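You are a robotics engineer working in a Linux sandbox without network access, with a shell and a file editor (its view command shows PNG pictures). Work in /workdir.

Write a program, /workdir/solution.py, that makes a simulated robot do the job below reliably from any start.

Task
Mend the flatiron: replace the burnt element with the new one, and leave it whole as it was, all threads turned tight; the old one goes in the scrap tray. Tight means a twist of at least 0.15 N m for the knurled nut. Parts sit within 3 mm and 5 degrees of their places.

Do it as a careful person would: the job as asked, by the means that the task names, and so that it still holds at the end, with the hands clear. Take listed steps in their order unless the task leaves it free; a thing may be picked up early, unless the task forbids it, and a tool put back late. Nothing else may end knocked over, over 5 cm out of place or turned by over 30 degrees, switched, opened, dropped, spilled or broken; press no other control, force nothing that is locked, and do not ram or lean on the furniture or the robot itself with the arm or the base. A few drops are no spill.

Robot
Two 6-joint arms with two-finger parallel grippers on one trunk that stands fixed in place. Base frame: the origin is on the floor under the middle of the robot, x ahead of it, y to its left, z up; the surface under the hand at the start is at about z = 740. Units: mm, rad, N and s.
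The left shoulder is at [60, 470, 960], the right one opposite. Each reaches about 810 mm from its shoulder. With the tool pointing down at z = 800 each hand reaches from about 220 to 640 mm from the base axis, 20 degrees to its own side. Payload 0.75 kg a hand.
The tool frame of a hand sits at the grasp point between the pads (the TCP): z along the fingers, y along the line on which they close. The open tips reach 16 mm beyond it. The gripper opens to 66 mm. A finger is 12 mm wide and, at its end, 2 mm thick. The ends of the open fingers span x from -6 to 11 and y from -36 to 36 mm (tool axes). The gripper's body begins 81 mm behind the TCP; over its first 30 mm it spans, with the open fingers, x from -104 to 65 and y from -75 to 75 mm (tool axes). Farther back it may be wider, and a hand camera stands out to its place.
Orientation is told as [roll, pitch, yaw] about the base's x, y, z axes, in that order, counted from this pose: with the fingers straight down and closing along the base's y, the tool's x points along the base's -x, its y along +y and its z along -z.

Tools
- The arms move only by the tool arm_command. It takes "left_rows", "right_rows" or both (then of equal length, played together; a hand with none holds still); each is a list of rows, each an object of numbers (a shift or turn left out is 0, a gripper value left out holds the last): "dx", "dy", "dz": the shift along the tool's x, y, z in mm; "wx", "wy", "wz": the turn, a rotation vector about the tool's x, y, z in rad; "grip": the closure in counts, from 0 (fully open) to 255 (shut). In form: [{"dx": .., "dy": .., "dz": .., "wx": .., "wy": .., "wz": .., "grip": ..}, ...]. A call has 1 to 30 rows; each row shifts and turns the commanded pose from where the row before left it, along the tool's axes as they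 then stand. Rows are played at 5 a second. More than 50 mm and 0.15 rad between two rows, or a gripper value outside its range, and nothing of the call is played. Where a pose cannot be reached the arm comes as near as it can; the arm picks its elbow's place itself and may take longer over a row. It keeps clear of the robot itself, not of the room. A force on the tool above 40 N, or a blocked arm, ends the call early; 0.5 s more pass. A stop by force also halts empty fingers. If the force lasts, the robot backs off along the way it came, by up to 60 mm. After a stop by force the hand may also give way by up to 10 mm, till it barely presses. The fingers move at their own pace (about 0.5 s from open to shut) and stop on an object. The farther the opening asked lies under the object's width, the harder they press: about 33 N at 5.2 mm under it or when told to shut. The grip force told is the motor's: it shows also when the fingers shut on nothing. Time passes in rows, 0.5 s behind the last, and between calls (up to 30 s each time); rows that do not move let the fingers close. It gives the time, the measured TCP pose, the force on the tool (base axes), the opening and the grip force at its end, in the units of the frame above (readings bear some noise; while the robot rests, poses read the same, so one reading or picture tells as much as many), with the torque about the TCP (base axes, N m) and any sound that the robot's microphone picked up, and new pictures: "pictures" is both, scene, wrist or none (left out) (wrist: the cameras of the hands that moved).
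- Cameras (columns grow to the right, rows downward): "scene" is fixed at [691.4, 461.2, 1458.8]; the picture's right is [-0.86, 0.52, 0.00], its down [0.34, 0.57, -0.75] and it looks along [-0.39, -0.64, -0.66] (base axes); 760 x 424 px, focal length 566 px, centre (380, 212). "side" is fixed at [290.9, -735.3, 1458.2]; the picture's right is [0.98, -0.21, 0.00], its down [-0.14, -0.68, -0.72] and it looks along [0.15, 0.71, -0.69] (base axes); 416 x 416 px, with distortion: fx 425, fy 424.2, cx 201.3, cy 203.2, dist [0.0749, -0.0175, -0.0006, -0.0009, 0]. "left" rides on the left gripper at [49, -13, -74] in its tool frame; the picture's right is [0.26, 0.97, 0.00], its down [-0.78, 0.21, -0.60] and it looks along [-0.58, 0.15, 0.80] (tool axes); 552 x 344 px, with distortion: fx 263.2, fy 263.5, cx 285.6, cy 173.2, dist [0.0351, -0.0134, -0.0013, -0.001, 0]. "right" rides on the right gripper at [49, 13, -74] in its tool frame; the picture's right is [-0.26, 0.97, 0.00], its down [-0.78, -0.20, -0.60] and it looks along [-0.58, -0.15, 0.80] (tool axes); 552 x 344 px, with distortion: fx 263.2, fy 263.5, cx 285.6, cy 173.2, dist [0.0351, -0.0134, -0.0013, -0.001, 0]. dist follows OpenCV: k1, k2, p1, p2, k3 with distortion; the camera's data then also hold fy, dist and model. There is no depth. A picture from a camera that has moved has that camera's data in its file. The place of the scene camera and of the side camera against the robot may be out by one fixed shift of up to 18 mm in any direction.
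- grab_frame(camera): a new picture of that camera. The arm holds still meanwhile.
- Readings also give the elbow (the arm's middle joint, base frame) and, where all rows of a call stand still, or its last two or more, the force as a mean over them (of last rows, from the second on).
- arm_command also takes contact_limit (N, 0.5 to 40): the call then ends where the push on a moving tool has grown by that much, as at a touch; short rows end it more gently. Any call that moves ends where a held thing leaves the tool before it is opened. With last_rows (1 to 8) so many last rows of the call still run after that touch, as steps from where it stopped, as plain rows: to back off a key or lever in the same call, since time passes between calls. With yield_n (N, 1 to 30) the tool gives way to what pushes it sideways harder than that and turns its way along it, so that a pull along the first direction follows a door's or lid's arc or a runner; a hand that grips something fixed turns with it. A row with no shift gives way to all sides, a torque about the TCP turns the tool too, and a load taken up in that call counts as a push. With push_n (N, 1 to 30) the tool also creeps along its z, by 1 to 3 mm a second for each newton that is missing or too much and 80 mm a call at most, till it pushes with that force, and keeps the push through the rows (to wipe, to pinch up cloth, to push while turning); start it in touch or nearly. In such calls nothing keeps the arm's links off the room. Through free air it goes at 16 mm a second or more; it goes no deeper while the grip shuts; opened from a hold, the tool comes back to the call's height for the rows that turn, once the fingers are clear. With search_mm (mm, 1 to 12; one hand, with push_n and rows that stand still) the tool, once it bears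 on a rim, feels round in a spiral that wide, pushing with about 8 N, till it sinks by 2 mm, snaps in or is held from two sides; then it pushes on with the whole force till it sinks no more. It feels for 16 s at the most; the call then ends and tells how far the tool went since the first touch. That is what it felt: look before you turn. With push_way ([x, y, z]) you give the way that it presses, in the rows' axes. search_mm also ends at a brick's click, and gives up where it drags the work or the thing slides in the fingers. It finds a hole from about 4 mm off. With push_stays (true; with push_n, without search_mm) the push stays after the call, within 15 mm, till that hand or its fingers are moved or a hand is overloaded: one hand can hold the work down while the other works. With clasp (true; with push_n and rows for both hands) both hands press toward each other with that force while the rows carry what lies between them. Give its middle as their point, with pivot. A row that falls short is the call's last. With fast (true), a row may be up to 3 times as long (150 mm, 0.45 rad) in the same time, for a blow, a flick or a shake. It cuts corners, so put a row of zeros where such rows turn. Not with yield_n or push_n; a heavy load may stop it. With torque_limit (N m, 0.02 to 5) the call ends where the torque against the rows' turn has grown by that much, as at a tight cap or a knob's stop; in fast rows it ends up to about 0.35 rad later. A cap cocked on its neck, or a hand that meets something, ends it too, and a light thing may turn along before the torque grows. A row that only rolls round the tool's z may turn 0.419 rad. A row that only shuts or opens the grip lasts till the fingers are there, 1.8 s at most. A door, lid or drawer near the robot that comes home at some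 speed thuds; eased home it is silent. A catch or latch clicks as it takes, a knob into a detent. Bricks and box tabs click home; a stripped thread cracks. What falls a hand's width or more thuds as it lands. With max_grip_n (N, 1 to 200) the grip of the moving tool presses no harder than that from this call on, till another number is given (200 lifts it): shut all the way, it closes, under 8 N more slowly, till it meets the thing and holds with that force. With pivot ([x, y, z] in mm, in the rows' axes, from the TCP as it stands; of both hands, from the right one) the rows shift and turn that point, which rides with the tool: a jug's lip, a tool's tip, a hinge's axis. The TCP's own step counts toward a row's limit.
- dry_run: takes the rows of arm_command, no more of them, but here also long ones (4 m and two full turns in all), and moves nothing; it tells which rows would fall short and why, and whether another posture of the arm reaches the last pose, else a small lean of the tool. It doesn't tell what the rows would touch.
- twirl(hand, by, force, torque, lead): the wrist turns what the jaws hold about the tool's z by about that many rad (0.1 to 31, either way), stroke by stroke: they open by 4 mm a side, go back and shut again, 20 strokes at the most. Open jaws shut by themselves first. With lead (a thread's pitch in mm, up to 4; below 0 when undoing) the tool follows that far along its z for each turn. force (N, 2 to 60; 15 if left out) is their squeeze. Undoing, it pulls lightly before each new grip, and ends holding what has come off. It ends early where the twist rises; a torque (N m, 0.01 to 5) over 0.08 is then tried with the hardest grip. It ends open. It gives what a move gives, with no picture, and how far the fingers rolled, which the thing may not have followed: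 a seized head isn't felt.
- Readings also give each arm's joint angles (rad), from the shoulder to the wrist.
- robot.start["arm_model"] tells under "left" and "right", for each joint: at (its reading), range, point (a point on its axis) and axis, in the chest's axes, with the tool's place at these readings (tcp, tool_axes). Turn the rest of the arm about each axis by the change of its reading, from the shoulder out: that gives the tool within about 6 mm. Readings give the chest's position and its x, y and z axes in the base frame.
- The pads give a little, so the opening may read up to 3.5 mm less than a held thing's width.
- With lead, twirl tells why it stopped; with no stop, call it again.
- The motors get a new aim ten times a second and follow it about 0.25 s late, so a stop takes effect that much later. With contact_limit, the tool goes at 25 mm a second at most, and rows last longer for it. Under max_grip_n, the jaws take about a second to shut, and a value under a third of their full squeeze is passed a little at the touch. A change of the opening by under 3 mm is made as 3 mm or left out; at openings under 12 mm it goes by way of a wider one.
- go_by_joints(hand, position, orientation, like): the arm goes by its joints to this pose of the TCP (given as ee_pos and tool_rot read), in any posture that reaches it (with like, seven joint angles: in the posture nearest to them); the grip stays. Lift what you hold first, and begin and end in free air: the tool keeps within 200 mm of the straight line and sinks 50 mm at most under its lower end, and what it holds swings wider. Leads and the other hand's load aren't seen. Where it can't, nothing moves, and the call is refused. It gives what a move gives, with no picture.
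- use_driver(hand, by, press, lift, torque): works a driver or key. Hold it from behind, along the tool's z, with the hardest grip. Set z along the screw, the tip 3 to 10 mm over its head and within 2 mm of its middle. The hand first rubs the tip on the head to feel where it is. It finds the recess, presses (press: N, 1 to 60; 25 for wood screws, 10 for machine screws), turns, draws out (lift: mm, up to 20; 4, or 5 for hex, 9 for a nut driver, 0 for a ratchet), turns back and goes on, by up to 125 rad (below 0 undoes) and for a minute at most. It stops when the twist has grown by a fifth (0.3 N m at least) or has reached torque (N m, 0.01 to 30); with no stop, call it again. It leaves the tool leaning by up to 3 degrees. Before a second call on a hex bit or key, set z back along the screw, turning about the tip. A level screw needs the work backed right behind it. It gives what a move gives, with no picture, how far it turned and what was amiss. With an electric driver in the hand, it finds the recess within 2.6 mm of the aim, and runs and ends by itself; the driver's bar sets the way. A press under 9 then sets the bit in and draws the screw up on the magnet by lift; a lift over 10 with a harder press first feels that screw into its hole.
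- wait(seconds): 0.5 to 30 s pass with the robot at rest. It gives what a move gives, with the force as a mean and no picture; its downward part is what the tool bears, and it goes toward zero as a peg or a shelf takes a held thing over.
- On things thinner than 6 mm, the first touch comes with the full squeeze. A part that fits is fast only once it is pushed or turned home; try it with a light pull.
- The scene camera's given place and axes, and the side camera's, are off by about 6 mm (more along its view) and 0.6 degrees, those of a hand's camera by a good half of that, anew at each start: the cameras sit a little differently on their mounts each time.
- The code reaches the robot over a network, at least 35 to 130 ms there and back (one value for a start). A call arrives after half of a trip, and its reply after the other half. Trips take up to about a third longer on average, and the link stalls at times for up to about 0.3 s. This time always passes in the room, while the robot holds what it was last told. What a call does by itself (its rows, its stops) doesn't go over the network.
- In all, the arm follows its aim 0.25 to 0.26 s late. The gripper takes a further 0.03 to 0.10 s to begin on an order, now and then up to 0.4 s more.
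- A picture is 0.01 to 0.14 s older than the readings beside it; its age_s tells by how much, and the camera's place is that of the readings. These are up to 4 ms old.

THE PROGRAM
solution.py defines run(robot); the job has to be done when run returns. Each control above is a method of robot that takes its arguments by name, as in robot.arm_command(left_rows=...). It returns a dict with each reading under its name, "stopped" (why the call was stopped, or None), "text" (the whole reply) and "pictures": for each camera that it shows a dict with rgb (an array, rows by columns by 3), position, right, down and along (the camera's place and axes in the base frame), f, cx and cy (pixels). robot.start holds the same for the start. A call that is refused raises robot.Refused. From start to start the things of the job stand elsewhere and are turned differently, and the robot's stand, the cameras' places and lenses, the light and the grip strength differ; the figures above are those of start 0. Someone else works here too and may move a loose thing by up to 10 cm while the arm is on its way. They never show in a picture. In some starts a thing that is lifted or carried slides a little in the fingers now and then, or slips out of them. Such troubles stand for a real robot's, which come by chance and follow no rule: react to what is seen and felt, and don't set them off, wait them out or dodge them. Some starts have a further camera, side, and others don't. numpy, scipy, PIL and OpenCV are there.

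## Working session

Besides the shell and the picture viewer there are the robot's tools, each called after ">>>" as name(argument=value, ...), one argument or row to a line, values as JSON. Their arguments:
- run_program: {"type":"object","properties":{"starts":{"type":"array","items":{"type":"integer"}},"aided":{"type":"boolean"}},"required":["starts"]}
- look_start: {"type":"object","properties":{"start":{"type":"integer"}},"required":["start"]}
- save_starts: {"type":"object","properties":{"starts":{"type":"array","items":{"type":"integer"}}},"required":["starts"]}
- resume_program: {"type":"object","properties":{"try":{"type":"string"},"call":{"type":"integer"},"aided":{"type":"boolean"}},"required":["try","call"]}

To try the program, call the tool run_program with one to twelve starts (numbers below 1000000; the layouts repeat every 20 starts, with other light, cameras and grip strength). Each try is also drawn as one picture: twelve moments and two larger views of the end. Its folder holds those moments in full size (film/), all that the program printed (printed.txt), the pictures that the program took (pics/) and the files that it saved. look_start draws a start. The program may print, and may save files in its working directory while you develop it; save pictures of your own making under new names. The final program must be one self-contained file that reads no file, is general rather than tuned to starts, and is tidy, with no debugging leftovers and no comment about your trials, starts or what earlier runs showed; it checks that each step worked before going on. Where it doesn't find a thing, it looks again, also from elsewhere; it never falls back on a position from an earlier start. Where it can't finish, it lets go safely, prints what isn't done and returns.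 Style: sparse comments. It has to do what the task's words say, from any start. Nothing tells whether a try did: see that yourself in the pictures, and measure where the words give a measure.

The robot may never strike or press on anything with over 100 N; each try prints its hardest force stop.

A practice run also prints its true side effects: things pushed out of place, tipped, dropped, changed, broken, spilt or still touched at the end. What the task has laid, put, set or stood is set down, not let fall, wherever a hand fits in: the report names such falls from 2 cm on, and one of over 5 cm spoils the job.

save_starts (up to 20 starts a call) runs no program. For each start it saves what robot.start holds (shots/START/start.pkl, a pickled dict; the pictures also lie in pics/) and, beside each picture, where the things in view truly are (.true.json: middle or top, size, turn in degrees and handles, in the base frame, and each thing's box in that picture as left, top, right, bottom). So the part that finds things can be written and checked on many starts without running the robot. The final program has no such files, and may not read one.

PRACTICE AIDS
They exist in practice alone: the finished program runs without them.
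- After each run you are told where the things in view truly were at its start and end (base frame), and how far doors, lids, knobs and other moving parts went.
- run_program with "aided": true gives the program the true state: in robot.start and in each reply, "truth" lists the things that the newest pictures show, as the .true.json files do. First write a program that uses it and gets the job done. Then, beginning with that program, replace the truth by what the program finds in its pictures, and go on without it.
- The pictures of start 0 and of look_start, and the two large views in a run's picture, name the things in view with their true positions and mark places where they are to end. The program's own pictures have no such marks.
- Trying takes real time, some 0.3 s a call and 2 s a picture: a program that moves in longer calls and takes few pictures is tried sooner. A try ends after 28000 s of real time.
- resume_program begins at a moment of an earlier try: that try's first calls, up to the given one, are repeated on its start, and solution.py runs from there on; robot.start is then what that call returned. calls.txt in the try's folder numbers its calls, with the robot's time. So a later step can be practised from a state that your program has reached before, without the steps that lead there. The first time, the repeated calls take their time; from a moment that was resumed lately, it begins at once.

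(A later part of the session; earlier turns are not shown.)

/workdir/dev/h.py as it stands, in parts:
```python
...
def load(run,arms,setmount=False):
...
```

```bash
cd /workdir && cat dev/c_shapes.py dev/c_vision.py
```

```text
# ---------------------------------------------------------------- shapes

# How the inside of an edge differs from its outside, in the terms of View.tones.
DARK, COOL, WARM, RED, ANY = (-1, 0, 0), (0, 1, 0), (0, -1, 0), (0, 0, 1), (0, 0, 0)
PALE, METAL = (0.7, -0.3, -0.6), (-0.3, 1, 0)


def solid(pts, shrink=0.0):
    """Outward planes of the convex hull of the points."""
    planes = spatial.ConvexHull(np.array(pts, float)).equations
    return planes[np.unique(planes.round(3), axis=0, return_index=True)[1]] + [0, 0, 0, shrink]


def box(xs, ys, zs):
    return [(x, y, z) for x in xs for y in ys for z in zs]


def oblong(x0, x1, half, z):
    return np.array([(x0, -half, z), (x1, -half, z), (x1, half, z), (x0, half, z)], float)


def circle(x, radius, z, n=16):
    a = np.arange(n) * 2 * math.pi / n
    return np.c_[x + radius * np.cos(a), radius * np.sin(a), np.full(n, z)]


def boat(heel, nose, halves, z):
    side = np.c_[[heel, -62, -22, 2, 28, 54, 80, 105, nose], halves, np.full(9, z)]
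    return np.r_[side * [1, -1, 1], side[::-1]]


def level(pts, z):
    return np.asarray(pts) * [1, 1, 0] + UP * z


class Shape:
    """Edge points with their directions and tones, and convex solids that hide what lies behind them."""

    def __init__(self, outline, grip=None, flare=1.0):
        self.outline, self.grip = outline, grip
        rim = np.linspace(outline, np.roll(outline, 1, 0), 5, endpoint=False).reshape(-1, 3)
        self.footprint = level(np.concatenate([rim * flare * k for k in (1, 0.6, 0.2)]), 0)
        self.points = self.along = self.out = self.tones = np.zeros((0, 3))
        self.radius = self.wall = self.limit = np.zeros(0)
        self.solids = []

    def add(self, points, along, tone, out=None, radius=0.0, wall=0.0, limit=99.0):
        """With a radius the points are a rod's axis. Where a wall of that height faces the camera, its foot
        is the edge. The edge is sought only where the search is narrower than limit (mm)."""
        along = np.broadcast_to(unit(along), points.shape)
        out = np.cross(along, UP) if out is None else out
        self.points, self.along = np.r_[self.points, points], np.r_[self.along, along]
        self.out = np.r_[self.out, np.broadcast_to(out, points.shape)]
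        self.tones = np.r_[self.tones, np.broadcast_to(tone, points.shape)]
        self.radius = np.r_[self.radius, np.full(len(points), radius)]
        self.wall = np.r_[self.wall, np.full(len(points), wall)]
        self.limit = np.r_[self.limit, np.full(len(points), limit)]

    def line(self, a, b, tone, gap=4.0, **options):
        a, b = np.array(a, float), np.array(b, float)
        n = max(1, round(np.linalg.norm(b - a) / gap))
        self.add(a + (np.arange(n)[:, None] + 0.5) / n * (b - a), b - a, tone, **options)

    def loop(self, corners, tone, gap=4.0, **options):
        for a, b in zip(corners, np.roll(corners, -1, 0)):
            self.line(a, b, tone, gap, **options)

    def ring(self, x, radius, z, tone, n=16, **options):
        self.add(circle(x, radius, z, n), np.cross(UP, circle(0, 1, 0, n)), tone, **options)

    def rod(self, a, b, radius, tone, gap=3.0, **options):
        for side in (radius, -radius):
            self.line(a, b, tone, gap, radius=side, **options)

    def block(self, pts, low, high):
        self.solids.append(solid(np.r_[level(pts, low), level(pts, high)], 0.6))


# The parts of the iron: x runs to the nose from midway between the studs, z up from the part's foot.
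STUDS, STUD_TOP, KNOB = (77.4, -77.4), 55.0, -39.3

# Where a part is taken, where that point lies between the pads, its width, and the ways the hand may stand.
Grip = namedtuple("Grip", "point pad width opening headings rolls")
LENGTHWISE, ROUND = (0.0, math.pi), np.radians(np.arange(0, 360, 15))
BY_KNOB = Grip((KNOB, 0, 15), (2.7, 0, 8), 16.7, 34, ROUND, [0])
BY_RIB = Grip((3.5, 0, 17.5), (2.7, 0, 8), 11.6, 32, LENGTHWISE, [0])
BY_HANDLE = Grip((1.5, 0, 75), (2.7, 0, 3), 18.7, 42, LENGTHWISE, np.arange(-5, 6) / 10)
BY_KNURL = Grip((0, 0, 10), (0.7, 0, 9.5), 20.3, 32, ROUND, [0])


def sole_shape():
    s = Shape(boat(-101.5, 130, [47.3, 52.2, 53.6, 51.9, 47.4, 40.2, 30, 16.8, 1.1], 9))
    s.loop(s.outline, COOL)
    for x in STUDS:
        s.rod((x, 0, 20), (x, 0, 42), 2.65, ANY, limit=3)
        s.rod((x, 0, 43), (x, 0, 53), 2.85, ANY, 2, limit=3)
        s.block(circle(x, 2.8, 0, 6), 10, STUD_TOP)
    s.block(s.outline, 0, 9)
    return s


def element_shape(new):
    s = Shape(boat(-93.5, 113.4, [40.2, 43.5, 44.9, 43.4, 39, 31.5, 21, 8, 3.2], 2), BY_KNOB)
    s.loop(s.outline, PALE if new else DARK, 3, wall=1.5)
    s.ring(KNOB, 8.9, 21, COOL if new else ANY, 20, wall=19, limit=99 if new else 3)
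    for x in STUDS:
        s.ring(x, 3.3, 2, DARK if new else ANY, 12, limit=3)
    for x in np.arange(-88.5, 70, 5):
        for side in (1, -1):
            for end in (1, -1):
                s.line((x + 1.1 * end, 14 * side, 2), (x + 1.1 * end, (28 - x / 8) * side, 2), METAL if new else DARK,
                       15, out=(end, 0, 0), limit=1.6)
    s.block(s.outline, 0, 2)
    s.block(circle(KNOB, 8.5, 0, 8), 2, 21)
    return s


def plate_shape():
    s = Shape(boat(-94.2, 115, [41, 44.4, 45.8, 44.3, 39.7, 32.2, 21.6, 8.7, 2.8], 6), BY_RIB)
    s.loop(s.outline, DARK, 3, wall=5)
    s.ring(KNOB, 10, 6, ANY, limit=2)
    for x in STUDS:
        s.ring(x, 3.6, 6, DARK, 12, limit=3)
    s.loop(oblong(-22.5, 27, 5.7, 21), ANY, limit=2)
    s.block(s.outline, 0, 6)
    s.block(oblong(-22.5, 27, 5.7, 0), 6, 21)
    return s


def cover_shape():
    s = Shape(boat(-96.4, 118.8, [43, 46.8, 48.2, 46.6, 42, 34.7, 24.3, 11.2, 3], 31), BY_HANDLE, (1.08, 1.12, 1))
    s.loop(s.outline, COOL, 3)
    s.loop(oblong(-51.7, 51.7, 13.6, 35), DARK, wall=3)
    s.rod((-26, 0, 75), (26, 0, 75), 8.6, DARK, 5)
    s.solids.append(solid(np.r_[s.outline, level(s.outline, -3) * (1.09, 1.13, 1)], 0.6))
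    s.block(oblong(-48, 48, 8, 0), 68, 83)
    for x in (-42, 42):
        s.block(circle(x, 10, 0, 8), 36, 76)
    return s


def nut_shape():
    s = Shape(circle(0, 10.9, 15.7, 8), BY_KNURL)
    s.ring(0, 10.9, 15.7, WARM, 24, wall=11.5)
    s.ring(0, 3.3, 15.2, DARK, 16, limit=5)
    s.block(s.outline, 4, 15.7)
    return s


def board_shape():
    s = Shape(oblong(-310, 310, 145, 0))
    s.loop(s.outline, WARM, 8)
    return s


def tray_shape():
    s = Shape(oblong(-123.5, 123.5, 61.5, 21))
    s.loop(s.outline, RED, 6, wall=15)
    for a, b in zip(s.outline, np.roll(s.outline, -1, 0)):
        s.block([a, b, a * (0.96, 0.92, 1), b * (0.96, 0.92, 1)], 0, 21)
    return s


def fingertips_shape():
    s = Shape(oblong(-2, 7, 33, 16))
    for side in (1, -1):
        for a, b, out, gap in (((-1.8, 33, 16), (7.2, 33, 16), (0, 0, 1), 0.9),
                               ((-13.3, 36.2, -15), (-1.8, 33, 16), (-1, 0, 0), 3.3),
                               ((7.2, 37.7, 16), (13.4, 51.3, -15), (0, side, 0), 3.3)):
            s.line(np.multiply(a, (1, side, 1)), np.multiply(b, (1, side, 1)), DARK, gap, out=out)
    return s


def hand_points(width):
    """Points on the outside of a hand, in its tool frame."""
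    w, sections = width / 2, np.array([(-2, 8, 4, 16), (-13, 14, 18, -15), (-17, 19, 32, -35)])
    sections = np.r_[np.linspace(*sections[:2], 5), np.linspace(*sections[1:], 4)[1:]]
    fingers = [box(np.linspace(x0, x1, 4), (-w - y, -w - y / 2, -w, w, w + y / 2, w + y), (z,))
               for x0, x1, y, z in sections]
    palm = box(np.linspace(-104, 65, 9), np.linspace(-75, 75, 8), (-81, -110, -140))
    return np.concatenate(fingers + [box((-20, 0, 22), np.linspace(-75, 75, 11), (-55,)), palm,
                                     box((35, 52, 70), np.linspace(-30, 30, 5), (-68,))])


FINGER = [solid(box((-3, 9), (-0.5, 4), (17,)) + box((-14, 15), (2, 20), (-15,)) + box((-20, 20), (2, 46), (-50,))),
          solid(box((-20, 22), (5, 60), (-38, -80)))]
PALM = solid(box((-104, 65), (-75, 75), (-70, -260)))


# ---------------------------------------------------------------- pictures

class View:
    """A wrist picture, its camera pose, and where both hands were."""

    def __init__(self, arm, picture, hands):
        self.arm, self.q, self.nudge = arm, arm.q, np.zeros(6)
        self.hands = [(hand, hand.q, hand.width) for hand in hands]
        self.rgb = picture["rgb"]
        self.focal = np.array([picture["f"], picture.get("fy", picture["f"])])
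        self.centre = np.array([picture["cx"], picture["cy"]]) - 0.5
        self.dist = np.array(picture.get("dist", np.zeros(5)), float)
        self.size = np.array(self.rgb.shape[1::-1])
        # Brightness, blue against red, and red against green; the last two ignore shadows.
        r, g, b = np.moveaxis(cv2.GaussianBlur(self.rgb.astype(np.float32), (0, 0), 0.7) + 12, 2, 0)
        total = r + g + b
        self.tones = np.dstack([np.sqrt(total / 191), 3 * (b - r) / total, 3 * (r - g) / total])

    @property
    def pose(self):
        return twisted(self.arm.real.fk(self.q) @ self.arm.mount, self.nudge)

    def project(self, pts):
        """Pixels of the points, how they change with the points, and which are in the picture."""
        T = self.pose
        p = (pts - T[:3, 3]) @ T[:3, :3]
        z = np.maximum(p[:, 2:], 5.0)
        n = p[:, :2] / z
        r2 = np.minimum((n ** 2).sum(1, keepdims=True), 2.0)
        k1, k2, p1, p2 = self.dist[:4]
        gain = 1 + k1 * r2 + k2 * r2 ** 2
        uv = (n * (gain + 2 * (n @ [p2, p1])[:, None]) + r2 * [p2, p1]) * self.focal + self.centre
        J = np.concatenate([np.broadcast_to(np.eye(2), (len(n), 2, 2)), -n[:, :, None]], 2)
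        J = J * (gain * self.focal / z)[:, :, None] @ T[:3, :3].T
        return uv, J, (p[:, 2] > 20) & (uv > 3).all(1) & (uv < self.size - 4).all(1)

    def rays(self, uv):
        K = np.array([[self.focal[0], 0, self.centre[0]], [0, self.focal[1], self.centre[1]], [0, 0, 1]])
        n = cv2.undistortPoints(np.asarray(uv, float).reshape(-1, 1, 2), K, self.dist).reshape(-1, 2)
        return unit(np.c_[n, np.ones(len(n))]) @ self.pose[:3, :3].T

    def clear(self, pts, things=()):
        """Which points neither the hands nor the things hide."""
        solids = [(thing.pose, planes) for thing in things for planes in thing.shape.solids]
        for hand, q, width in self.hands:
            tool = hand.real.fk(q)
            for side in (1, -1):
                finger = tool @ np.diag([1, side, 1, 1]) @ frame((0, width / 2, 0))
                solids += [(finger, planes) for planes in FINGER]
            if hand is not self.arm:
                solids.append((tool, PALM))
        eye, free = self.pose[:3, 3], np.ones(len(pts), bool)
        for T, planes in solids:
            normals = planes[:, :3] @ T[:3, :3].T
            out = normals @ (eye - T[:3, 3]) + planes[:, 3]
            slope = (pts - eye) @ normals.T
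            t = -out / np.where(np.abs(slope) < 1e-9, 1e-9, slope)
            enter, leave = np.where(slope < 0, t, 0).max(1), np.where(slope < 0, 1, t).min(1)
            free &= enter >= np.minimum(leave, 1)
        return free

    def sample(self, uv):
        uv = uv.astype(np.float32)
        return cv2.remap(self.tones, uv[..., 0], uv[..., 1], cv2.INTER_LINEAR, borderMode=cv2.BORDER_REPLICATE)

    def edges(self, thing, things, reach):
        """For the visible edge points of a thing: their step in tone across the edge, every half pixel."""
        shape, T = thing.shape, thing.pose
        pts, along, out = apply(T, shape.points), shape.along @ T[:3, :3].T, shape.out @ T[:3, :3].T
        sight = pts - self.pose[:3, 3]
        aside = shape.radius[:, None] * unit(np.cross(along, sight) + 1e-9)
        down = np.outer(shape.wall * ((sight * out).sum(1) < 0), -T[:3, 2])
        pts, out = pts + aside + down, np.where(aside.any(1, keepdims=True), aside, out)
        uv, J, ok = self.project(pts)
        ok &= self.clear(pts, things) & (shape.limit * np.linalg.norm(J[:, 0], axis=1) > reach)
        index = np.flatnonzero(ok)
        if len(index) == 0:
            return None
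        pts, uv, J, tone = pts[ok], uv[ok], J[ok], shape.tones[ok]
        along, out = (np.einsum("nij,nj->ni", J, v[ok]) for v in (along, out))
        along = unit(along)
        normal = along[:, ::-1] * [1, -1]
        normal *= np.where((normal * out).sum(1, keepdims=True) < 0, -1, 1)
        steps = np.arange(-2 * reach - 2, 2 * reach + 3) / 2
        line = uv[:, None] + steps[:, None] * normal[:, None]
        profile = sum(self.sample(line + k * along[:, None]) for k in (-1, 0, 1)) / 3
        step = profile[:, :-2] - profile[:, 2:]
        signed = np.einsum("nsc,nc->ns", step, tone)
        response = np.where(tone.any(1, keepdims=True), signed, np.linalg.norm(step, axis=2))
        return index, pts, np.einsum("ni,nij->nj", normal, J), steps[1:-1], response

    def match(self, thing, things, reach):
        """Edge points, their pixel shift per mm, the way to the edge found nearby, and its weight."""
        found = self.edges(thing, things, reach)
        if found is None:
            return np.zeros(0, int), np.zeros((0, 3)), np.zeros((0, 3)), np.zeros(0), np.zeros(0)
        index, pts, gain, steps, response = found
        left, mid, right = response[:, :-2], response[:, 1:-1], response[:, 2:]
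        strength = np.maximum(mid - 0.012, 0)
        strength = strength / (strength + 0.04) * ((mid >= left) & (mid > right))
        best = np.arange(len(mid)), (strength * np.exp(-2 * (steps[1:-1] / reach) ** 2)).argmax(1)
        bend = np.maximum(2 * mid - left - right, 1e-6)[best]
        miss = steps[1:-1][best[1]] + np.clip((right - left)[best] / bend, -1, 1) / 4
        return index, pts, gain, miss, strength[best]


class Thing:
    """A shape at a pose; spread says how far (mm, rad) a fit may take it from where it was expected."""

    def __init__(self, name, shape, pose=None):
        self.name, self.shape, self.pose = name, shape, pose
        self.score = self.seen = 0


def lever(gain, pts, T):
    return np.concatenate([gain, np.cross(pts - T[:3, 3], gain)], -1)


def spread(side, height, tilt, yaw):
    return np.r_[side, side, height, np.radians([tilt, tilt, yaw])]


VIEW_SPREAD, STEADY = spread(0.35, 0.35, 0.08, 0.08), 0.01
ARM_SPREAD = np.r_[np.radians([1.2, 1.2, 1.2, 3, 3, 4]), spread(5, 3, 0.5, 0.5), spread(0.3, 0.3, 0.35, 0.35)]


def adjust(views, free, scene=(), reaches=(6, 4, 3, 2, 2, 1.5, 1.5), marks=None, arms=(), loose=1.0):
    """Fits the things in free (thing: spread) and the cameras to the pictures, and with arms their errors too."""
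    things, scene = list(free), list({*scene, *free})
    nv, size = len(views), 6 * (len(views) + len(free))
    priors = [thing.pose for thing in things]
    sigma = np.concatenate([np.outer(np.broadcast_to(loose, nv), VIEW_SPREAD).ravel()] + [free[t] for t in things]
                           + [ARM_SPREAD] * len(arms))
    for reach in reaches:
        H, g = np.zeros((size, size)), np.zeros(size)
        poses = [view.pose for view in views]
        for k, thing in enumerate(things):
            hits, seen = np.zeros((2, nv))
            for i, view in enumerate(views):
                _, pts, gain, miss, weight = view.match(thing, scene, reach)
                hits[i], seen[i] = ((weight > 0.15) & (np.abs(miss) < 0.9)).sum(), len(pts)
                weight = weight / (1 + (miss / (0.3 * reach)) ** 2) ** 2 / max(0.6, 0.3 * reach) ** 2
                J = np.c_[-lever(gain, pts, poses[i]), lever(gain, pts, thing.pose)]
                cols = np.r_[6 * i:6 * i + 6, 6 * (nv + k):6 * (nv + k) + 6]
                H[np.ix_(cols, cols)] += J.T * weight @ J
                g[cols] += J.T @ (weight * miss)
            thing.seen = seen.sum()
            thing.score = (hits / (seen + 30)).sum() / max((seen / (seen + 30)).sum(), 1e-6)
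        if marks:
            marks.add(H, g, views, reach)
        B = np.eye(size, len(sigma))
        for i, (view, T) in enumerate(zip(views, poses)):
            if view.arm in arms:
                at = size + 18 * arms.index(view.arm)
                B[6 * i:6 * i + 6, at:at + 18] = view.arm.sway(view.q, T[:3, 3])
        now = np.concatenate([view.nudge for view in views]
                             + [twist(t.pose, p) for t, p in zip(things, priors)]
                             + [arm.errors - arm.expected for arm in arms])
        d = np.linalg.solve(B.T @ H @ B + np.diag(sigma ** -2), B.T @ g - now / sigma ** 2)
        for i, view in enumerate(views):
            view.nudge = view.nudge + d[6 * i:6 * i + 6]
        for k, thing in enumerate(things):
            thing.pose = twisted(thing.pose, d[6 * (nv + k):6 * (nv + k) + 6])
        for arm, e in zip(arms, d[size:].reshape(-1, 18)):
            arm.calibrate(arm.errors + e)
        if marks:
            marks.follow((B @ d)[:6 * nv])


class Marks:
    """Spots of texture that several pictures share."""

    def __init__(self, views):
        sift, found = cv2.SIFT_create(nfeatures=1000, contrastThreshold=0.012), []
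        for view in views:
            keys, text = sift.detectAndCompute(cv2.cvtColor(view.rgb, cv2.COLOR_RGB2GRAY), None)
            if len(keys) < 8:
                found.append((np.zeros((0, 2)), np.zeros((0, 3)), np.zeros((0, 128))))
                continue
            uv = np.array([key.pt for key in keys]) - 0.25
            rays = view.rays(uv)
            ok = view.clear(view.pose[:3, 3] + 500 * rays)
            found.append((uv[ok], rays[ok], np.sqrt(text / text.sum(1, keepdims=True))[ok]))
        first = np.cumsum([0] + [len(f[0]) for f in found])
        links = [first[[i, j]] + pair for i in range(len(views)) for j in range(i)
                 for pair in self.pairs(views[i], views[j], found[i], found[j])]
        if len(links) < 60:
            raise Trouble("the pictures share too little texture to calibrate the arms")
        graph = sparse.coo_matrix((np.ones(len(links)), np.array(links).T), (first[-1],) * 2)
        track = sparse.csgraph.connected_components(graph, directed=False)[1]
        owner = np.repeat(np.arange(len(views)), np.diff(first))
        uv, rays = (np.concatenate([f[k] for f in found]) for k in (0, 1))
        eyes = np.array([view.pose[:3, 3] for view in views])[owner]
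        seen, points = [], []
        for label in np.flatnonzero(np.bincount(track) > 1):
            k = np.flatnonzero(track == label)
            across = np.eye(3) - rays[k, :, None] * rays[k, None]
            if len(set(owner[k])) == len(k) and np.linalg.eigvalsh(across.mean(0))[0] > 0.004:
                point = np.linalg.solve(across.sum(0), np.einsum("nij,nj->i", across, eyes[k]))
                if ((point - eyes[k]) * rays[k]).sum(1).min() > 60:
                    seen += [(owner[m], len(points), m) for m in k]
                    points.append(point)
        self.view, self.point, keep = np.array(seen).T
        self.uv, self.points = uv[keep], np.array(points)

    @staticmethod
    def pairs(a, b, found_a, found_b):
        (_, rays_a, text_a), (_, rays_b, text_b) = found_a, found_b
        if min(len(rays_a), len(rays_b)) < 12:
            return []
        A, B = a.pose, b.pose
        gap = np.sqrt(np.maximum(2 - 2 * text_a @ text_b.T, 0))
        j, two = gap.argmin(1), np.partition(gap, 1, axis=1)
        i = np.flatnonzero((two[:, 0] < 0.8 * two[:, 1]) & (gap.argmin(0)[j] == np.arange(len(j))))
        across = np.cross(rays_a[i], rays_b[j[i]])
        i = i[np.abs(across @ (A - B)[:3, 3]) < 60 * np.linalg.norm(across, axis=1)]
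        if len(i) < 12:
            return []
        p, q = rays_a[i] @ A[:3, :3], rays_b[j[i]] @ B[:3, :3]
        good = cv2.findEssentialMat(p[:, :2] / p[:, 2:], q[:, :2] / q[:, 2:], np.eye(3), cv2.RANSAC, 0.999, 0.004)[1]
        i = i[good.ravel() > 0] if good is not None else i[:0]
        return np.c_[i, j[i]] if len(i) >= 10 else []

    def add(self, H, g, views, reach):
        """Adds what the marks say about the cameras, with the marks themselves solved for."""
        n, size = len(self.points), 6 * len(views)
        own, pull, mixed = np.tile(1e-5 * np.eye(3), (n, 1, 1)), np.zeros((n, 3)), np.zeros((n, 3, size))
        errors = []
        for i, view in enumerate(views):
            rows = self.view == i
            k, cols = self.point[rows], slice(6 * i, 6 * i + 6)
            uv, J, _ = view.project(self.points[k])
            miss = self.uv[rows] - uv
            errors.append(np.linalg.norm(miss, axis=1))
            weight = (1 / (1 + (errors[-1] / (0.5 * reach)) ** 2) / max(0.6, 0.1 * reach) ** 2)[:, None, None]
            C = -lever(J, self.points[k, None], view.pose)
            H[cols, cols] += np.einsum("nai,naj->ij", weight * C, C)
            g[cols] += np.einsum("nai,na->i", weight * C, miss)
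            own[k] += np.einsum("nai,naj->nij", weight * J, J)
            pull[k] += np.einsum("nai,na->ni", weight * J, miss)
            mixed[k, :, cols] = np.einsum("nai,naj->nij", weight * J, C)
        self.error = np.median(np.concatenate(errors))
        self.drift, self.give = np.linalg.solve(own, pull[..., None])[..., 0], np.linalg.solve(own, mixed)
        H[:size, :size] -= mixed.reshape(-1, size).T @ self.give.reshape(-1, size)
        g[:size] -= mixed.reshape(-1, size).T @ self.drift.ravel()

    def follow(self, moves):
        self.points = self.points + self.drift - self.give @ moves


def candidates(views, shape, foot, centre, radius, yaws, count=3):
    """Level poses within radius of centre at which the pictures show the shape's outline, best first."""
    top, size = shape.outline[0, 2], np.linalg.norm(shape.outline[:, :2], axis=1).max()
    cell = 1.0 if size < 30 else 2.0 if size < 200 else 3.0
    use = (np.abs(shape.points[:, 2] - top) < 4.5) & (shape.limit > 4) & shape.tones.any(1)
    half, n = math.ceil(size / cell) + 1, math.ceil(radius / cell)
    axis = np.arange(-n - half, n + half + 1) * cell
    grid = np.stack(np.meshgrid(centre[0] + axis, centre[1] + axis, [foot + top], indexing="ij"), -1).reshape(-1, 3)
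    tones = np.unique(shape.tones[use], axis=0)
    field, weight = np.zeros((len(tones), len(axis), len(axis), 2), np.float32), 0.5
    for view in views:
        uv, _, ok = view.project(grid)
        ok[ok] = view.clear(grid[ok])
        ok = ndimage.binary_erosion(ok.reshape(len(axis), -1), iterations=3)
        plan = cv2.GaussianBlur(view.sample(uv.reshape(len(axis), -1, 2)), (0, 0), 0.9)
        for f, tone in zip(field, tones):
            slope = np.stack(np.gradient(plan @ tone), -1)
            f -= slope / (np.linalg.norm(slope, axis=2, keepdims=True) + 0.025) * ok[..., None]
        weight = weight + ok[..., None]
    field /= weight
    scores = np.zeros((len(yaws), 2 * n + 1, 2 * n + 1), np.float32)
    for score, yaw in zip(scores, yaws):
        R = rot((0, 0, yaw))
        for f, tone in zip(field, tones):
            k = use & (shape.tones == tone).all(1)
            template = np.zeros((2 * half + 1, 2 * half + 1, 2), np.float32)
            cells = np.round(shape.points[k] @ R[:2].T / cell).astype(int) + half
            np.add.at(template, tuple(cells.T), shape.out[k] @ R[:2].T)
            score += cv2.matchTemplate(f, template, cv2.TM_CCORR)
    best, poses = scores.max(0), []
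    for _ in range(count):
        i, j = np.unravel_index(best.argmax(), best.shape)
        yaw = yaws[scores[:, i, j].argmax()]
        poses.append(flat(centre[0] + (i - n) * cell, centre[1] + (j - n) * cell, foot, yaw))
        best[max(0, i - 6):i + 7, max(0, j - 6):j + 7] = -np.inf
    return poses
```

```bash
cd /workdir && cat dev/h.py; cat tmp/plan.py; sed -n '/checkpoint new/,$p' runs/018_start1/log.txt | cut -c1-230 | head -80
```

```text
# offline harness: load logs into Views
import sys,pickle,copy,time
for f in ('a_geom','b_arm','c_shapes','c_vision','d_bench','f_job'): exec(open(f'/workdir/dev/{f}.py').read())
np.set_printoptions(precision=2,suppress=True,linewidth=170)
class FakeRobot:
    def __init__(s,st): s.start=pickle.load(open(f'/workdir/shots/{st%20}/start.pkl','rb'))
def cam_of(c): return frame(c['position'],Rotation.from_matrix(np.array([c['right'],c['down'],c['along']]).T).as_matrix())
def make_arms(st):
    r=FakeRobot(st); return {s:Arm(r,s) for s in('left','right')}
def load(run,arms,setmount=False):
    V=[];ms={'left':[],'right':[]}
    for l in pickle.load(open(f'/workdir/runs/{run}/log.pkl','rb')):
        d=l['d']; s=l['side']
        if s not in d.get('pictures',{}): continue
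        for a in arms.values(): a.read(d)
        v=View(arms[s],d['pictures'][s],arms.values()); v.tag=l.get('tag',''); v.truth=d.get('truth'); V.append(v)
        ms[s].append(inv(arms[s].told)@cam_of(d['pictures'][s]))
    if setmount:
      for s,m in ms.items():
        if m: arms[s].told_mount=frame(np.mean([x[:3,3] for x in m],0),Rotation.from_matrix([x[:3,:3] for x in m]).mean().as_matrix()); arms[s].calibrate(arms[s].errors)
    return V
def draw(v,things,s=2,reach=1.5,gam=.8):
    im=cv2.resize((255*(v.rgb[...,::-1]/255)**gam).astype(np.uint8),None,fx=s,fy=s,interpolation=cv2.INTER_CUBIC)
    for t in things:
        i,p,g,m,w=v.match(t,things,reach)
        if len(p)==0: continue
        for u,mm,ww in zip(v.project(p)[0],m,w):
            cv2.circle(im,tuple(((u+.5)*s*16-8).astype(int)),18,(0,255,0) if ww>.15 and abs(mm)<.9 else (0,0,255),-1,cv2.LINE_AA,4)
    return im
def sheet(ims,cols,f='/workdir/tmp/a.png'):
    ims=list(ims)
    while len(ims)%cols: ims.append(ims[0]*0)
    cv2.imwrite(f,np.vstack([np.hstack(ims[i:i+cols]) for i in range(0,len(ims),cols)]))
def ortho(v,T,x0,x1,y0,y1,s=4,gam=.8):
    ys,xs=np.meshgrid(np.arange(y1,y0,-1/s),np.arange(x0,x1,1/s),indexing='ij'); P=apply(T,np.stack([xs,ys,xs*0],-1).reshape(-1,3))
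    u,_,ok=v.project(P); u=u.reshape(*xs.shape,2).astype(np.float32)
    o=cv2.remap(v.rgb,u[...,0],u[...,1],cv2.INTER_CUBIC)[...,::-1].copy(); o[~ok.reshape(xs.shape)]=0
    return (255*(o/255)**gam).astype(np.uint8)
def ticks(o,x0,y1,s=4):
    for x in range(-400,800,10): cv2.line(o,(int((x-x0)*s),0),(int((x-x0)*s),14 if x%50==0 else 6),(0,255,0) if x else (0,0,255))
    for y in range(-400,800,10): cv2.line(o,(0,int((y1-y)*s)),(14 if y%50==0 else 6,int((y1-y)*s)),(0,255,0) if y else (0,0,255))
    return o
def calib(A,st,name='cal'):
    for s,(e,x,m) in pickle.load(open(f'/workdir/tmp/{name}{st}.pkl','rb')).items(): A[s].told_mount,A[s].expected=m,x; A[s].calibrate(e)
def savecal(A,st,name='cal'): pickle.dump({s:(a.errors,a.expected,a.told_mount) for s,a in A.items()},open(f'/workdir/tmp/{name}{st}.pkl','wb'))
def showcal(A):
    for a in A.values(): print('  ',a.errors*([57.3]*6+([1]*3+[57.3]*3)*2))
def fitshape(fn,p,sig,groups,reaches=(5,4,3,3,2,2,2,1.5,1.5,1.5),sp=None):
    # groups: (views, thing, scene); fn(p) must keep its number of points
    p=np.array(p,float); p0=p.copy(); sig=np.broadcast_to(sig,p.shape); n=len(p); pri=[g[1].pose for g in groups]
    sps=[g[3] if len(g)>3 else sp if sp is not None else spread(3,.02,.01,1) for g in groups]
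    for reach in reaches:
        S=fn(p); SS=[fn(p+.01*e) for e in np.eye(n)]; D=np.stack([(x.points-S.points)/.01 for x in SS],2); DR=np.stack([(abs(x.radius)-abs(S.radius))/.01 for x in SS],1)
        VV=list(dict.fromkeys(v for g in groups for v in g[0])); N=n+6*len(groups)+6*len(VV); H=np.zeros((N,N)); G=np.zeros(N); ms=[]
        for k,(vs,t,sc,*_) in enumerate(groups):
            t.shape=S
            for v in vs:
                i,pts,g,m,w=v.match(t,[t,*sc],reach)
                if not len(i): continue
                ms.append(m[w>.15]); w=w/(1+(m/(.4*reach))**2)**2/.36; J=np.zeros((len(i),N))
                J[:,:n]=np.einsum('ni,nip->np',g@t.pose[:3,:3],D[i])+DR[i]*np.linalg.norm(g,axis=1)[:,None]; J[:,n+6*k:n+6*k+6]=lever(g,pts,t.pose); a=n+6*len(groups)+6*VV.index(v); J[:,a:a+6]=-lever(g,pts,v.pose)
                H+=J.T*w@J; G+=J.T@(w*m)
        s=np.r_[sig,np.concatenate(sps),np.tile(VIEW_SPREAD*.6,len(VV))]; now=np.r_[p-p0,np.concatenate([twist(g[1].pose,q) for g,q in zip(groups,pri)]),np.concatenate([v.nudge for v in VV])]
        C=np.linalg.inv(H+np.diag(s**-2.)); d=C@(G-now/s**2); p+=d[:n]
        for k,g in enumerate(groups): g[1].pose=twisted(g[1].pose,d[n+6*k:n+6*k+6])
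        for k,v in enumerate(VV): a=n+6*len(groups)+6*k; v.nudge=v.nudge+d[a:a+6]
    print('p',p,'\n sd',np.sqrt(np.diag(C))[:n],'med',np.median(abs(np.concatenate(ms))))
    for g in groups: g[1].shape=fn(p); print('  pose',pose6(g[1].pose))
    return p
def pose6(T): return np.r_[T[:3,3],Rotation.from_matrix(T[:3,:3]).as_euler('xyz',degrees=True)]
def nline(S,a,b,tone,n,**k): S.line(a,b,tone,np.linalg.norm(np.subtract(a,b))/n,**k)
def nrod(S,a,b,r,tone,n,**k): S.rod(a,b,r,tone,np.linalg.norm(np.subtract(a,b))/n,**k)
XS=[-62,-22,2,28,54,80,105]; Y=-math.pi/2
def nboat(S,xs,ws,z,tone,n=4,nose=1,**k):
    for sg in(1,-1):
        for i in range(len(xs)-1):
            a,b=(xs[i],-sg*ws[i],z),(xs[i+1],-sg*ws[i+1],z); nline(S,*((a,b) if sg>0 else (b,a)),tone,n,**k)
    nline(S,(xs[0],ws[0],z),(xs[0],-ws[0],z),tone,16,**k)
    if nose: nline(S,(xs[-1],-ws[-1],z),(xs[-1],ws[-1],z),tone,nose,**k)

def loadv(run,A,ns=None,cal=True):
    import glob
    V=[]
    for f in sorted(glob.glob(f'/workdir/runs/{run}/v/*.pkl')):
        n=int(f[-8:-4])
        if ns is not None and n not in ns: continue
        d=pickle.load(open(f,'rb'))
        for s,a in A.items():
            a.q,a.width=d['hands'][s][:2]
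            if cal: e,x,m=d['cal'][s]; a.told_mount,a.expected=m,x; a.calibrate(e)
        v=View(A[d['side']],d['pic'],A.values()); v.n=n; v.poses=d['poses']; v.truth=d['truth']; v.hs=d['hands']; V.append(v)
    return V
SH={'board':board_shape(),'scrap tray':tray_shape(),'sole':sole_shape(),'pressure plate':plate_shape(),'burnt element':element_shape(False),'new element':element_shape(True),'cover':cover_shape(),'front nut':nut_shape(),'rear nut':nut_shape()}
def things_of(v): return {n:Thing(n,SH[n],T) for n,T in v.poses.items() if T is not None}
def label(im,t): cv2.putText(im,str(t),(4,16),0,.55,(0,255,255),2); return im
exec(open('/workdir/dev/h.py').read())
for c in [(420,-100),(420,0),(520,0),(420,50),(470,0),(520,-100),(470,-50)]:
    t0=time.time(); J=Job(FakeRobot(1)); Y=-math.pi/2
    J.board.pose=flat(*c,752,Y); B=J.board.pose; J.sole.pose=B@CHOCKS; J.tray.pose=B@flat(241,0,0,math.pi/2); J.new.pose=B@frame((-215,-60,10)); J.restack(J.sole)
    def do(t,goals):
        l,a,G,g=J.plan(t,goals); print('  ',t.name,round(l,2),a and a.side,a and pose6(G)[3:],a and pose6(inv(B)@g)[[0,1,5]])
        if a: t.pose=g; J.fitted.discard(t)
    print(c)
    for n in J.nuts:
        _,a,G,_=J.plan(n,[n.pose]); a.hold=inv(G); n.pose=J.free_spots(n,POCKETS,a)[0]; J.fitted.discard(n); print('  ',a.side,pose6(inv(B)@n.pose)[:2])
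    ln=J.share_lane()
    for t,w in zip((J.cover,J.plate),ln): do(t,J.free_spots(t,w))
    do(J.old,[J.tray.pose@flat(0,0,4,a)@frame((-10,0,0)) for a in LENGTHWISE])
    for t in (J.new,J.plate,J.cover,*J.nuts): do(t,[J.sole.pose@J.seats[t]])
    print(time.time()-t0)
==== checkpoint new at call 330, 211s
  plan pressure plate 0.14 right [  1.37   0.    25.67 180.     4.01  -0.  ] [360.31 -29.26 763.27   0.02   0.17 -89.89] 0.0s
#331 214s t=619.6 3r l p [361.   13.6 882.6] e [0.9 0.9 0.6] [-0.  -0.2  0.2] F [ 0.3 -0.5 -2.1] T [-0.11 -0.04  0.02] w 33.7 0.1  
#332 221s t=623.0 14r l p [326.  419.  991.1] e [-4.  -1.   1.1] [-1.  -0.4 -0.2] F [ 2.4 -0.1  0.1] T [-0.02 -0.07  0.02] w 33.7 0.0  
#333 228s t=626.7 15r r p [440.  -43.8 900.9] e [ 1.4 -0.1  0.5] [-0.2  0.4  0.4] F [-4.2 -5.8  0. ] T [ 0.11 -0.06  0.03] w 65.6 0.1  
#334 snap right [ 0.   0.  -0.3]
#335 236s t=630.0 13r r p [464.  -97.8 887.3] e [ -0.3   0.  -13.2] [-0.7  1.2 -0.4] F [7.1 6.2 0.1] T [-0.12  0.04  0.  ] w 65.6 0.0  
#336 snap right [ 0.1 -0.1  0.2]
  search pressure plate [334, 336] True [491.56 -51.41 749.12  -0.28  -0.03 -89.55] 0.97 moved [ 0.6  0.6 -2.9] 1.1s
  offset pressure plate [133.55 -13.86] 0.0s
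  plan pressure plate 0.14 right [  1.37   0.    25.67 180.     4.01  -0.  ] [360.31 -29.26 763.27   0.02   0.17 -89.89] 0.0s
#337 243s t=632.7 4r r p [494.2 -55.5 885. ] e [2.2 0.4 3. ] [ 0.3 -0.4  0.1] F [-6.9 -6.7 -0.6] T [ 0.09 -0.07  0.  ] w 65.6 0.0  
#338 247s t=634.0 3r r p [493.5 -55.  823.3] e [1.6 0.8 3.7] [ 0.5 -0.3  0.1] F [0.3 0.6 2.2] T [-0.13  0.09  0.  ] w 65.6 0.0  
#339 249s t=635.0 1r r p [493.1 -54.7 822.6] e [1.2 1.2 3. ] [ 0.3 -0.4 -0. ] F [-2.  -2.3  1.7] T [ 0.07 -0.04  0.03] w 31.6 0.0  
#340 snap right [ 0.  -0.2  0.3]
  refit [340] True pressure plate 0.92/128 [ 22.23 131.75  -1.98  -0.33  -0.19   0.56] new eleme[360,-38,773]-90/0 pressure [491,-63,762]-89/0 iron cove[474,202,794]-90/0 knurled n[300,-142,760]-135/0 knurled n[297,98,760]61/0 bur
#341 252s t=636.1 2r r p [492.6 -54.6 802.1] e [ 0.2 -0.3  1.2] [ 0.1 -0.  -0. ] F [0.9 1.1 2.4] T [-0.17  0.08  0.  ] w 31.6 0.1  
#342 255s t=637.5 4r r p [493.9 -50.4 780.8] e [ 1.6  2.5 -0.1] [ 0.4  0.  -0.1] F [2.4 1.2 1.1] T [-0.15  0.07 -0.02] w 31.6 0.0  
#343 257s t=638.5 2r r p [494.3 -50.1 780.3] e [2.  2.5 5.3] [ 0.5 -0.2 -0.1] F [1.  0.6 0.1] T [0.01 0.03 0.02] w 31.6 0.0  
#344 260s t=639.5 2r r p [494.  -50.6 777.5] e [1.7 2.  2.5] [ 0.5 -0.2 -0.1] F [ 2.5  4.5 -0.3] T [-0.1  0.1  0. ] w 31.6 0.0  
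#345 262s t=640.5 2r r p [494.4 -50.2 777.5] e [2.1 2.4 2.6] [ 0.5 -0.3  0.2] F [ 5.7  5.1 -1. ] T [-0.04  0.13  0.01] w 31.6 0.1  
  approach 24.2s
#346 270s t=641.5 1r r p [493.8 -49.9 777.4] e [1.5 2.7 2.5] [ 0.7 -0.5  0.3] F [7.2 7.  3.1] T [-0.34  0.31  0.01] w 11.6 33.1  
  clasp 8.4s
#347 280s t=643.1 5r r p [492.7 -52.3 786.8] e [ -1.1  -2.4 -15.6] [-1.   0.7  0. ] F [ 8.2  7.7 -8.7] T [ 0.07 -0.08 -0.02] w 11.6 33.0  
#348 snap right [ 0.3  0.3 -0.2]
  refit [348] True pressure plate 0.88/80 [ 24.29 132.14   6.5   -0.77  -1.09   0.82] new eleme[360,-38,773]-90/0 pressure [491,-65,772]-89/1 iron cove[474,202,794]-90/0 knurled n[300,-142,760]-135/0 knurled n[297,98,760]61/0 burn
  lift 11.8s
#349 287s t=645.3 5r r p [484.  -60.5 794.1] e [ -8.9  -8.5 -62.9] [-3.9  4.   0.1] F [ 1.5  1.1 -3.2] T [-0.08  0.06 -0.03] w 11.6 33.0 stopped in row 5 (right hand): the arm was blocked; the commanded pose is now the measured on
#350 296s t=646.5 3r r p [479.2 -65.1 789.5] e [ -4.8  -4.6 -33.8] [-1.7  1.7 -0. ] F [23.7 23.5 -9.1] T [-0.06 -0.22  0.  ] w 11.6 33.0  
#351 308s t=647.7 3r r p [477.7 -63.4 788.4] e [ -4.5 -11.1 -34.8] [-2.8  2.6  0.4] F [25.6 22.8 -6.7] T [-0.37 -0.06  0.06] w 11.6 33.0  
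#352 315s t=648.7 2r r p [475.2 -54.5 784.2] e [ -7.   -2.2 -16.7] [-1.3  1.6 -0.3] F [ 14.7  14.4 -11. ] T [-0.13  0.05  0.06] w 11.6 33.1  
#353 321s t=650.3 4r r p [480.4 -52.2 780. ] e [-1.9  0.1  2.2] [ 0.2  0.  -0.2] F [-2.3 -1.7 -3.5] T [-0.09  0.12 -0.02] w 11.6 32.8  
#354 323s t=651.4 1r r p [481.4 -51.3 780. ] e [-0.8  1.   2.2] [ 0.4 -0.3 -0.2] F [-0.2 -0.5  1.2] T [-0.06  0.11  0.01] w 31.6 0.0  
#355 326s t=653.0 5r r p [480.9 -52.8 835. ] e [-0.   2.4 10.2] [ 1.  -1.3  0.2] F [ 1.2  1.3 -2.3] T [ 0.09 -0.13 -0.03] w 31.6 0.1  
  release 4.6s
  recover 38.3s
  plan pressure plate 0.07 right [  0.8   0.   25.5 180.    0.   -0. ] [360.31 -29.26 763.27   0.02   0.17 -89.89] 0.0s
#356 327s t=654.2 3r r p [480.  -53.3 882.6] e [-0.9 -0.5  0.6] [ 0.2  0.  -0.1] F [ 0.3  1.  -1.9] T [ 0.02 -0.12  0.  ] w 31.6 0.1  
#357 334s t=657.9 15r r p [426.7 -44.2 900.2] e [-1.1  1.1 -0.3] [0.3 0.  0.2] F [ 6.   7.4 -0.1] T [ 0.01 -0.08  0.  ] w 31.6 0.1  
#358 337s t=658.9 1r r p [425.7 -44.5 900. ] e [-2.1  0.8 -0.4] [0.1 0.3 0.2] F [ 1.9  2.5 -1.8] T [ 0.08 -0.14  0.02] w 65.6 0.1  
#359 snap right [-0.1 -0.3  0.2]
#360 344s t=662.4 13r r p [453.6 -99.8 893.7] e [-0.6 -0.7 -6.7] [ 0.   0.  -0.1] F [ 3.7  4.  -1.6] T [ 0.06 -0.07 -0.01] w 65.6 0.0  
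#361 snap right [-0.  -0.3  0.2]
  search pressure plate [359, 361] True [480.79 -53.11 749.04  -0.22   0.03 -90.14] 0.98 moved [ 0.5 -0.2 -2.1] 1.1s
  offset pressure plate [123.14 -14.01] 0.0s
  plan pressure plate 0.07 right [  0.8   0.   25.5 180.    0.   -0. ] [360.31 -29.26 763.27   0.02   0.17 -89.89] 0.0s
#362 351s t=664.9 3r r p [478.9 -52.4 894.8] e [-2.1  1.6 12.8] [ 0.7 -0.7  0.1] F [-6.1 -6.8 -0.3] T [ 0.11 -0.1   0.01] w 65.6 0.1  
#363 355s t=666.3 4r r p [480.3 -55.  820.9] e [-0.8 -1.   1.4] [-0.2  0.2  0.2] F [-5.9 -5.6  0.9] T [-0.08  0.1   0.  ] w 65.6 0.0  
#364 357s t=667.3 1r r p [480.4 -54.8 820.9] e [-0.7 -0.8  1.4] [-0.2  0.2  0.2] F [-5.  -4.9 -0.1] T [-0.13  0.05 -0.03] w 31.6 0.0  
#365 snap right [ 0.2 -0.2 -0.2]
  refit [365] True pressure plate 0.90/127 [ 23.78 121.21  -2.19  -0.27  -0.16  -0.05] new eleme[360,-38,773]-90/0 pressure [480,-64,762]-90/0 iron cove[474,202,794]-90/0 knurled n[300,-142,760]-135/0 knurled n[297,98,760]61/0 bur
#366 360s t=668.5 2r r p [483.3 -51.9 804.9] e [1.5 1.7 4.3] [ 0.3 -0.3 -0.1] F [0.3 0.1 1.5] T [-0.09  0.04  0.01] w 31.6 0.0  
#367 362s t=669.5 2r r p [482.4 -52.6 802.3] e [0.7 1.  1.8] [ 0.3 -0.2 -0.1] F [0.4 1.1 1. ] T [-0.01  0.   -0.03] w 31.6 0.0  
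#368 364s t=670.5 2r r p [480.2 -54.6 799.2] e [-1.6 -1.  -1.4] [-0.3  0.3 -0.1] F [-0.8 -1.9  0.2] T [ 0.09 -0.07 -0.01] w 31.6 0.1  
#369 366s t=671.9 4r r p [480.6 -54.8 779.7] e [-1.1 -1.2 -0.9] [-0.4  0.5 -0.1] F [-2.7 -3.   2. ] T [-0.06  0.11 -0.01] w 31.6 0.1  
#370 367s t=672.9 2r r p [482.8 -53.6 775.7] e [ 1.1 -0.   1.1] [ 0.  -0.2 -0.1] F [-1.5 -1.5  1. ] T [-0.05  0.12 -0.02] w 31.6 0.0  
  approach 21.2s
#371 375s t=673.9 1r r p [482.8 -53.3 775.2] e [1.1 0.2 0.7] [ 0.  -0.3  0. ] F [2.4 2.3 4.6] T [-0.28  0.32 -0.06] w 11.6 33.1  
  clasp 7.5s
#372 385s t=675.5 5r r p [479.2 -57.2 783.6] e [ -3.6  -3.8 -16.7] [-1.4  1.3  0. ] F [ 1.2  1.5 -9. ] T [ 0.09 -0.1  -0.01] w 11.6 33.0  
#373 snap right [-0.  -0.  -0.1]
  refit [373] True pressure plate 0.83/82 [ 27.66 118.04   5.75  -1.12  -1.45   0.06] new eleme[360,-38,773]-90/0 pressure [477,-68,770]-90/2 iron cove[474,202,794]-90/0 knurled n[300,-142,760]-135/0 knurled n[297,98,760]61/0 burn
  lift 11.9s
#374 399s t=677.4 5r r p [469.5 -67.8 781.8] e [ -9.7 -10.6 -73.1] [-4.   4.1 -0.3] F [ 0.7  1.8 -4.1] T [-0.14  0.12  0.  ] w 11.6 33.0 stopped in row 5 (right hand): the force on the tool passed its limit at 40 N (the readings a
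#375 409s t=678.7 3r r p [462.5 -74.4 788.1] e [ -6.9  -6.6 -32.1] [-2.   2.   0.2] F [ 11.4  13.4 -13.1] T [ 0.14 -0.1   0.02] w 11.6 33.3  
#376 418s t=680.1 4r r p [471.9 -58.3 783.5] e [ -5.7  -8.6 -36.7] [-2.6  2.  -0.4] F [ 16.   16.5 -14.9] T [-0.11  0.1   0.02] w 11.6 32.8  
#377 423s t=681.1 2r r p [471.4 -57.6 776.2] e [ -6.2  -7.9 -22.3] [-1.8  1.5 -0.5] F [17.2 17.2 -6.9] T [-0.38 -0.14 -0.05] w 11.6 32.7  
#378 439s t=682.7 4r r p [475.7 -51.2 775.5] e [-2.  -1.5 -0. ] [-0.1  0.4 -0. ] F [-0.7 -1.3  4.1] T [-0.16  0.05 -0.01] w 11.6 33.1  
#379 443s t=683.5 1r r p [476.2 -50.8 776.1] e [-1.5 -1.1  0.5] [0.1 0.3 0.2] F [-5.7 -5.7  0.5] T [0.01 0.02 0.  ] w 31.6 0.1  
#380 447s t=685.1 5r r p [477.1 -49.9 831.8] e [ 0.5  1.  10.8] [ 0.5 -0.5  0. ] F [-0.1  1.4 -3. ] T [ 0.12 -0.07 -0.03] w 31.6 0.0  
  release 8.0s
  recover 47.5s
  plan pressure plate 0.07 right [  0.8   0.   25.5 180.    0.   -0. ] [360.31 -29.26 763.27   0.02   0.17 -89.89] 0.0s
#381 449s t=686.4 3r r p [476.4 -50.9 884.3] e [-0.7 -1.   2.3] [ 0.3 -0.2  0.3] F [ 0.6  1.  -2.8] T [ 0.15 -0.08  0.01] w 31.6 0.0  
#382 456s t=690.0 15r r p [421.7 -44.4 896.9] e [-0.9 -1.3 -3.6] [-0.2  0.5  0.1] F [6.1 8.3 0.2] T [-0.13  0.03  0.01] w 31.6 0.1  
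#383 457s t=691.0 1r r p [420.8 -44.1 896.7] e [-1.8 -1.  -3.8] [-0.1  0.3  0.1] F [6.5 7.6 1.2] T [-0.13  0.11 -0.02] w 65.6 0.0  
#384 snap right [-0.3 -0.  -0. ]
#385 467s t=694.3 13r r p [449.3 -97.4 898.6] e [-0.2 -0.7 -1.8] [-0.2 -0.1  0.3] F [ 4.7  6.1 -0.6] T [-0.03  0.01  0.01] w 65.6 0.0  
#386 snap right [ 0.2 -0.4  0.2]
```

```bash
cd /workdir && ls runs/018_start1 runs/018_start1/* | head -40; sed -n '345,352p' runs/018_start1/calls.txt | cut -c1-400; python3 -c "
import pickle;s=pickle.load(open('shots/1/start.pkl','rb'));print(s['arm_model']['right'])"
```

```text
runs/018_start1/calls.txt
runs/018_start1/ck_new.pkl
runs/018_start1/film.png
runs/018_start1/log.txt
runs/018_start1/printed.txt
runs/018_start1/solution.py

runs/018_start1:
calls.txt
ck_new.pkl
film
film.png
log.txt
pics
printed.txt
solution.py
v

runs/018_start1/film:
00_563s.png
01_563s.png
02_594s.png
03_594s.png
04_627s.png
05_627s.png
06_662s.png
07_662s.png
08_698s.png
09_698s.png
10_714s.png
11_714s.png

runs/018_start1/pics:
333_left.json
333_left.png
337_left.json
337_left.png
342_right.json
342_right.png
344_right.json
345 640.5 s arm_command
346 641.5 s arm_command
347 643.1 s arm_command
348 643.2 s grab_frame
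349 645.3 s arm_command
350 646.5 s arm_command
351 647.7 s arm_command
352 648.7 s arm_command
{'at': [1.04353, 0.14277, 0.00017, 1.24582, 0.00297, 1.76749, 1.04423], 'range': [[-3.05433, 3.05433], [-1.81514, 1.22173], [0.0, 0.0], [0.03491, 3.10669], [-3.05433, 3.05433], [-1.8326, 2.19911], [-3.05433, 3.05433]], 'point': [[60.0, -470.0, -48.0], [60.0, -470.0, 0.0], [60.0, -470.0, 0.0], [111.1, -382.2, 288.5], [210.1, -212.2, 324.7], [259.6, -127.2, 342.8], [258.6, -128.4, 238.1]], 'axis': [[0.0, 0.0, 1.0], [-0.8642, 0.5032, 0.0], [0.0, 0.0, 0.0], [-0.8642, 0.5032, 0.0], [0.4949, 0.8498, 0.1812], [-0.8644, 0.5028, 0.0029], [-0.0098, -0.0111, -0.9999]], 'slides': [False, False, False, False, False, False, False], 'tcp': [257.7, -129.4, 143.1], 'tool_axes': [[-1.0, 0.001, 0.009], [0.0009, 0.9999, -0.0111], [-0.009, -0.0111, -0.9999]]}
```

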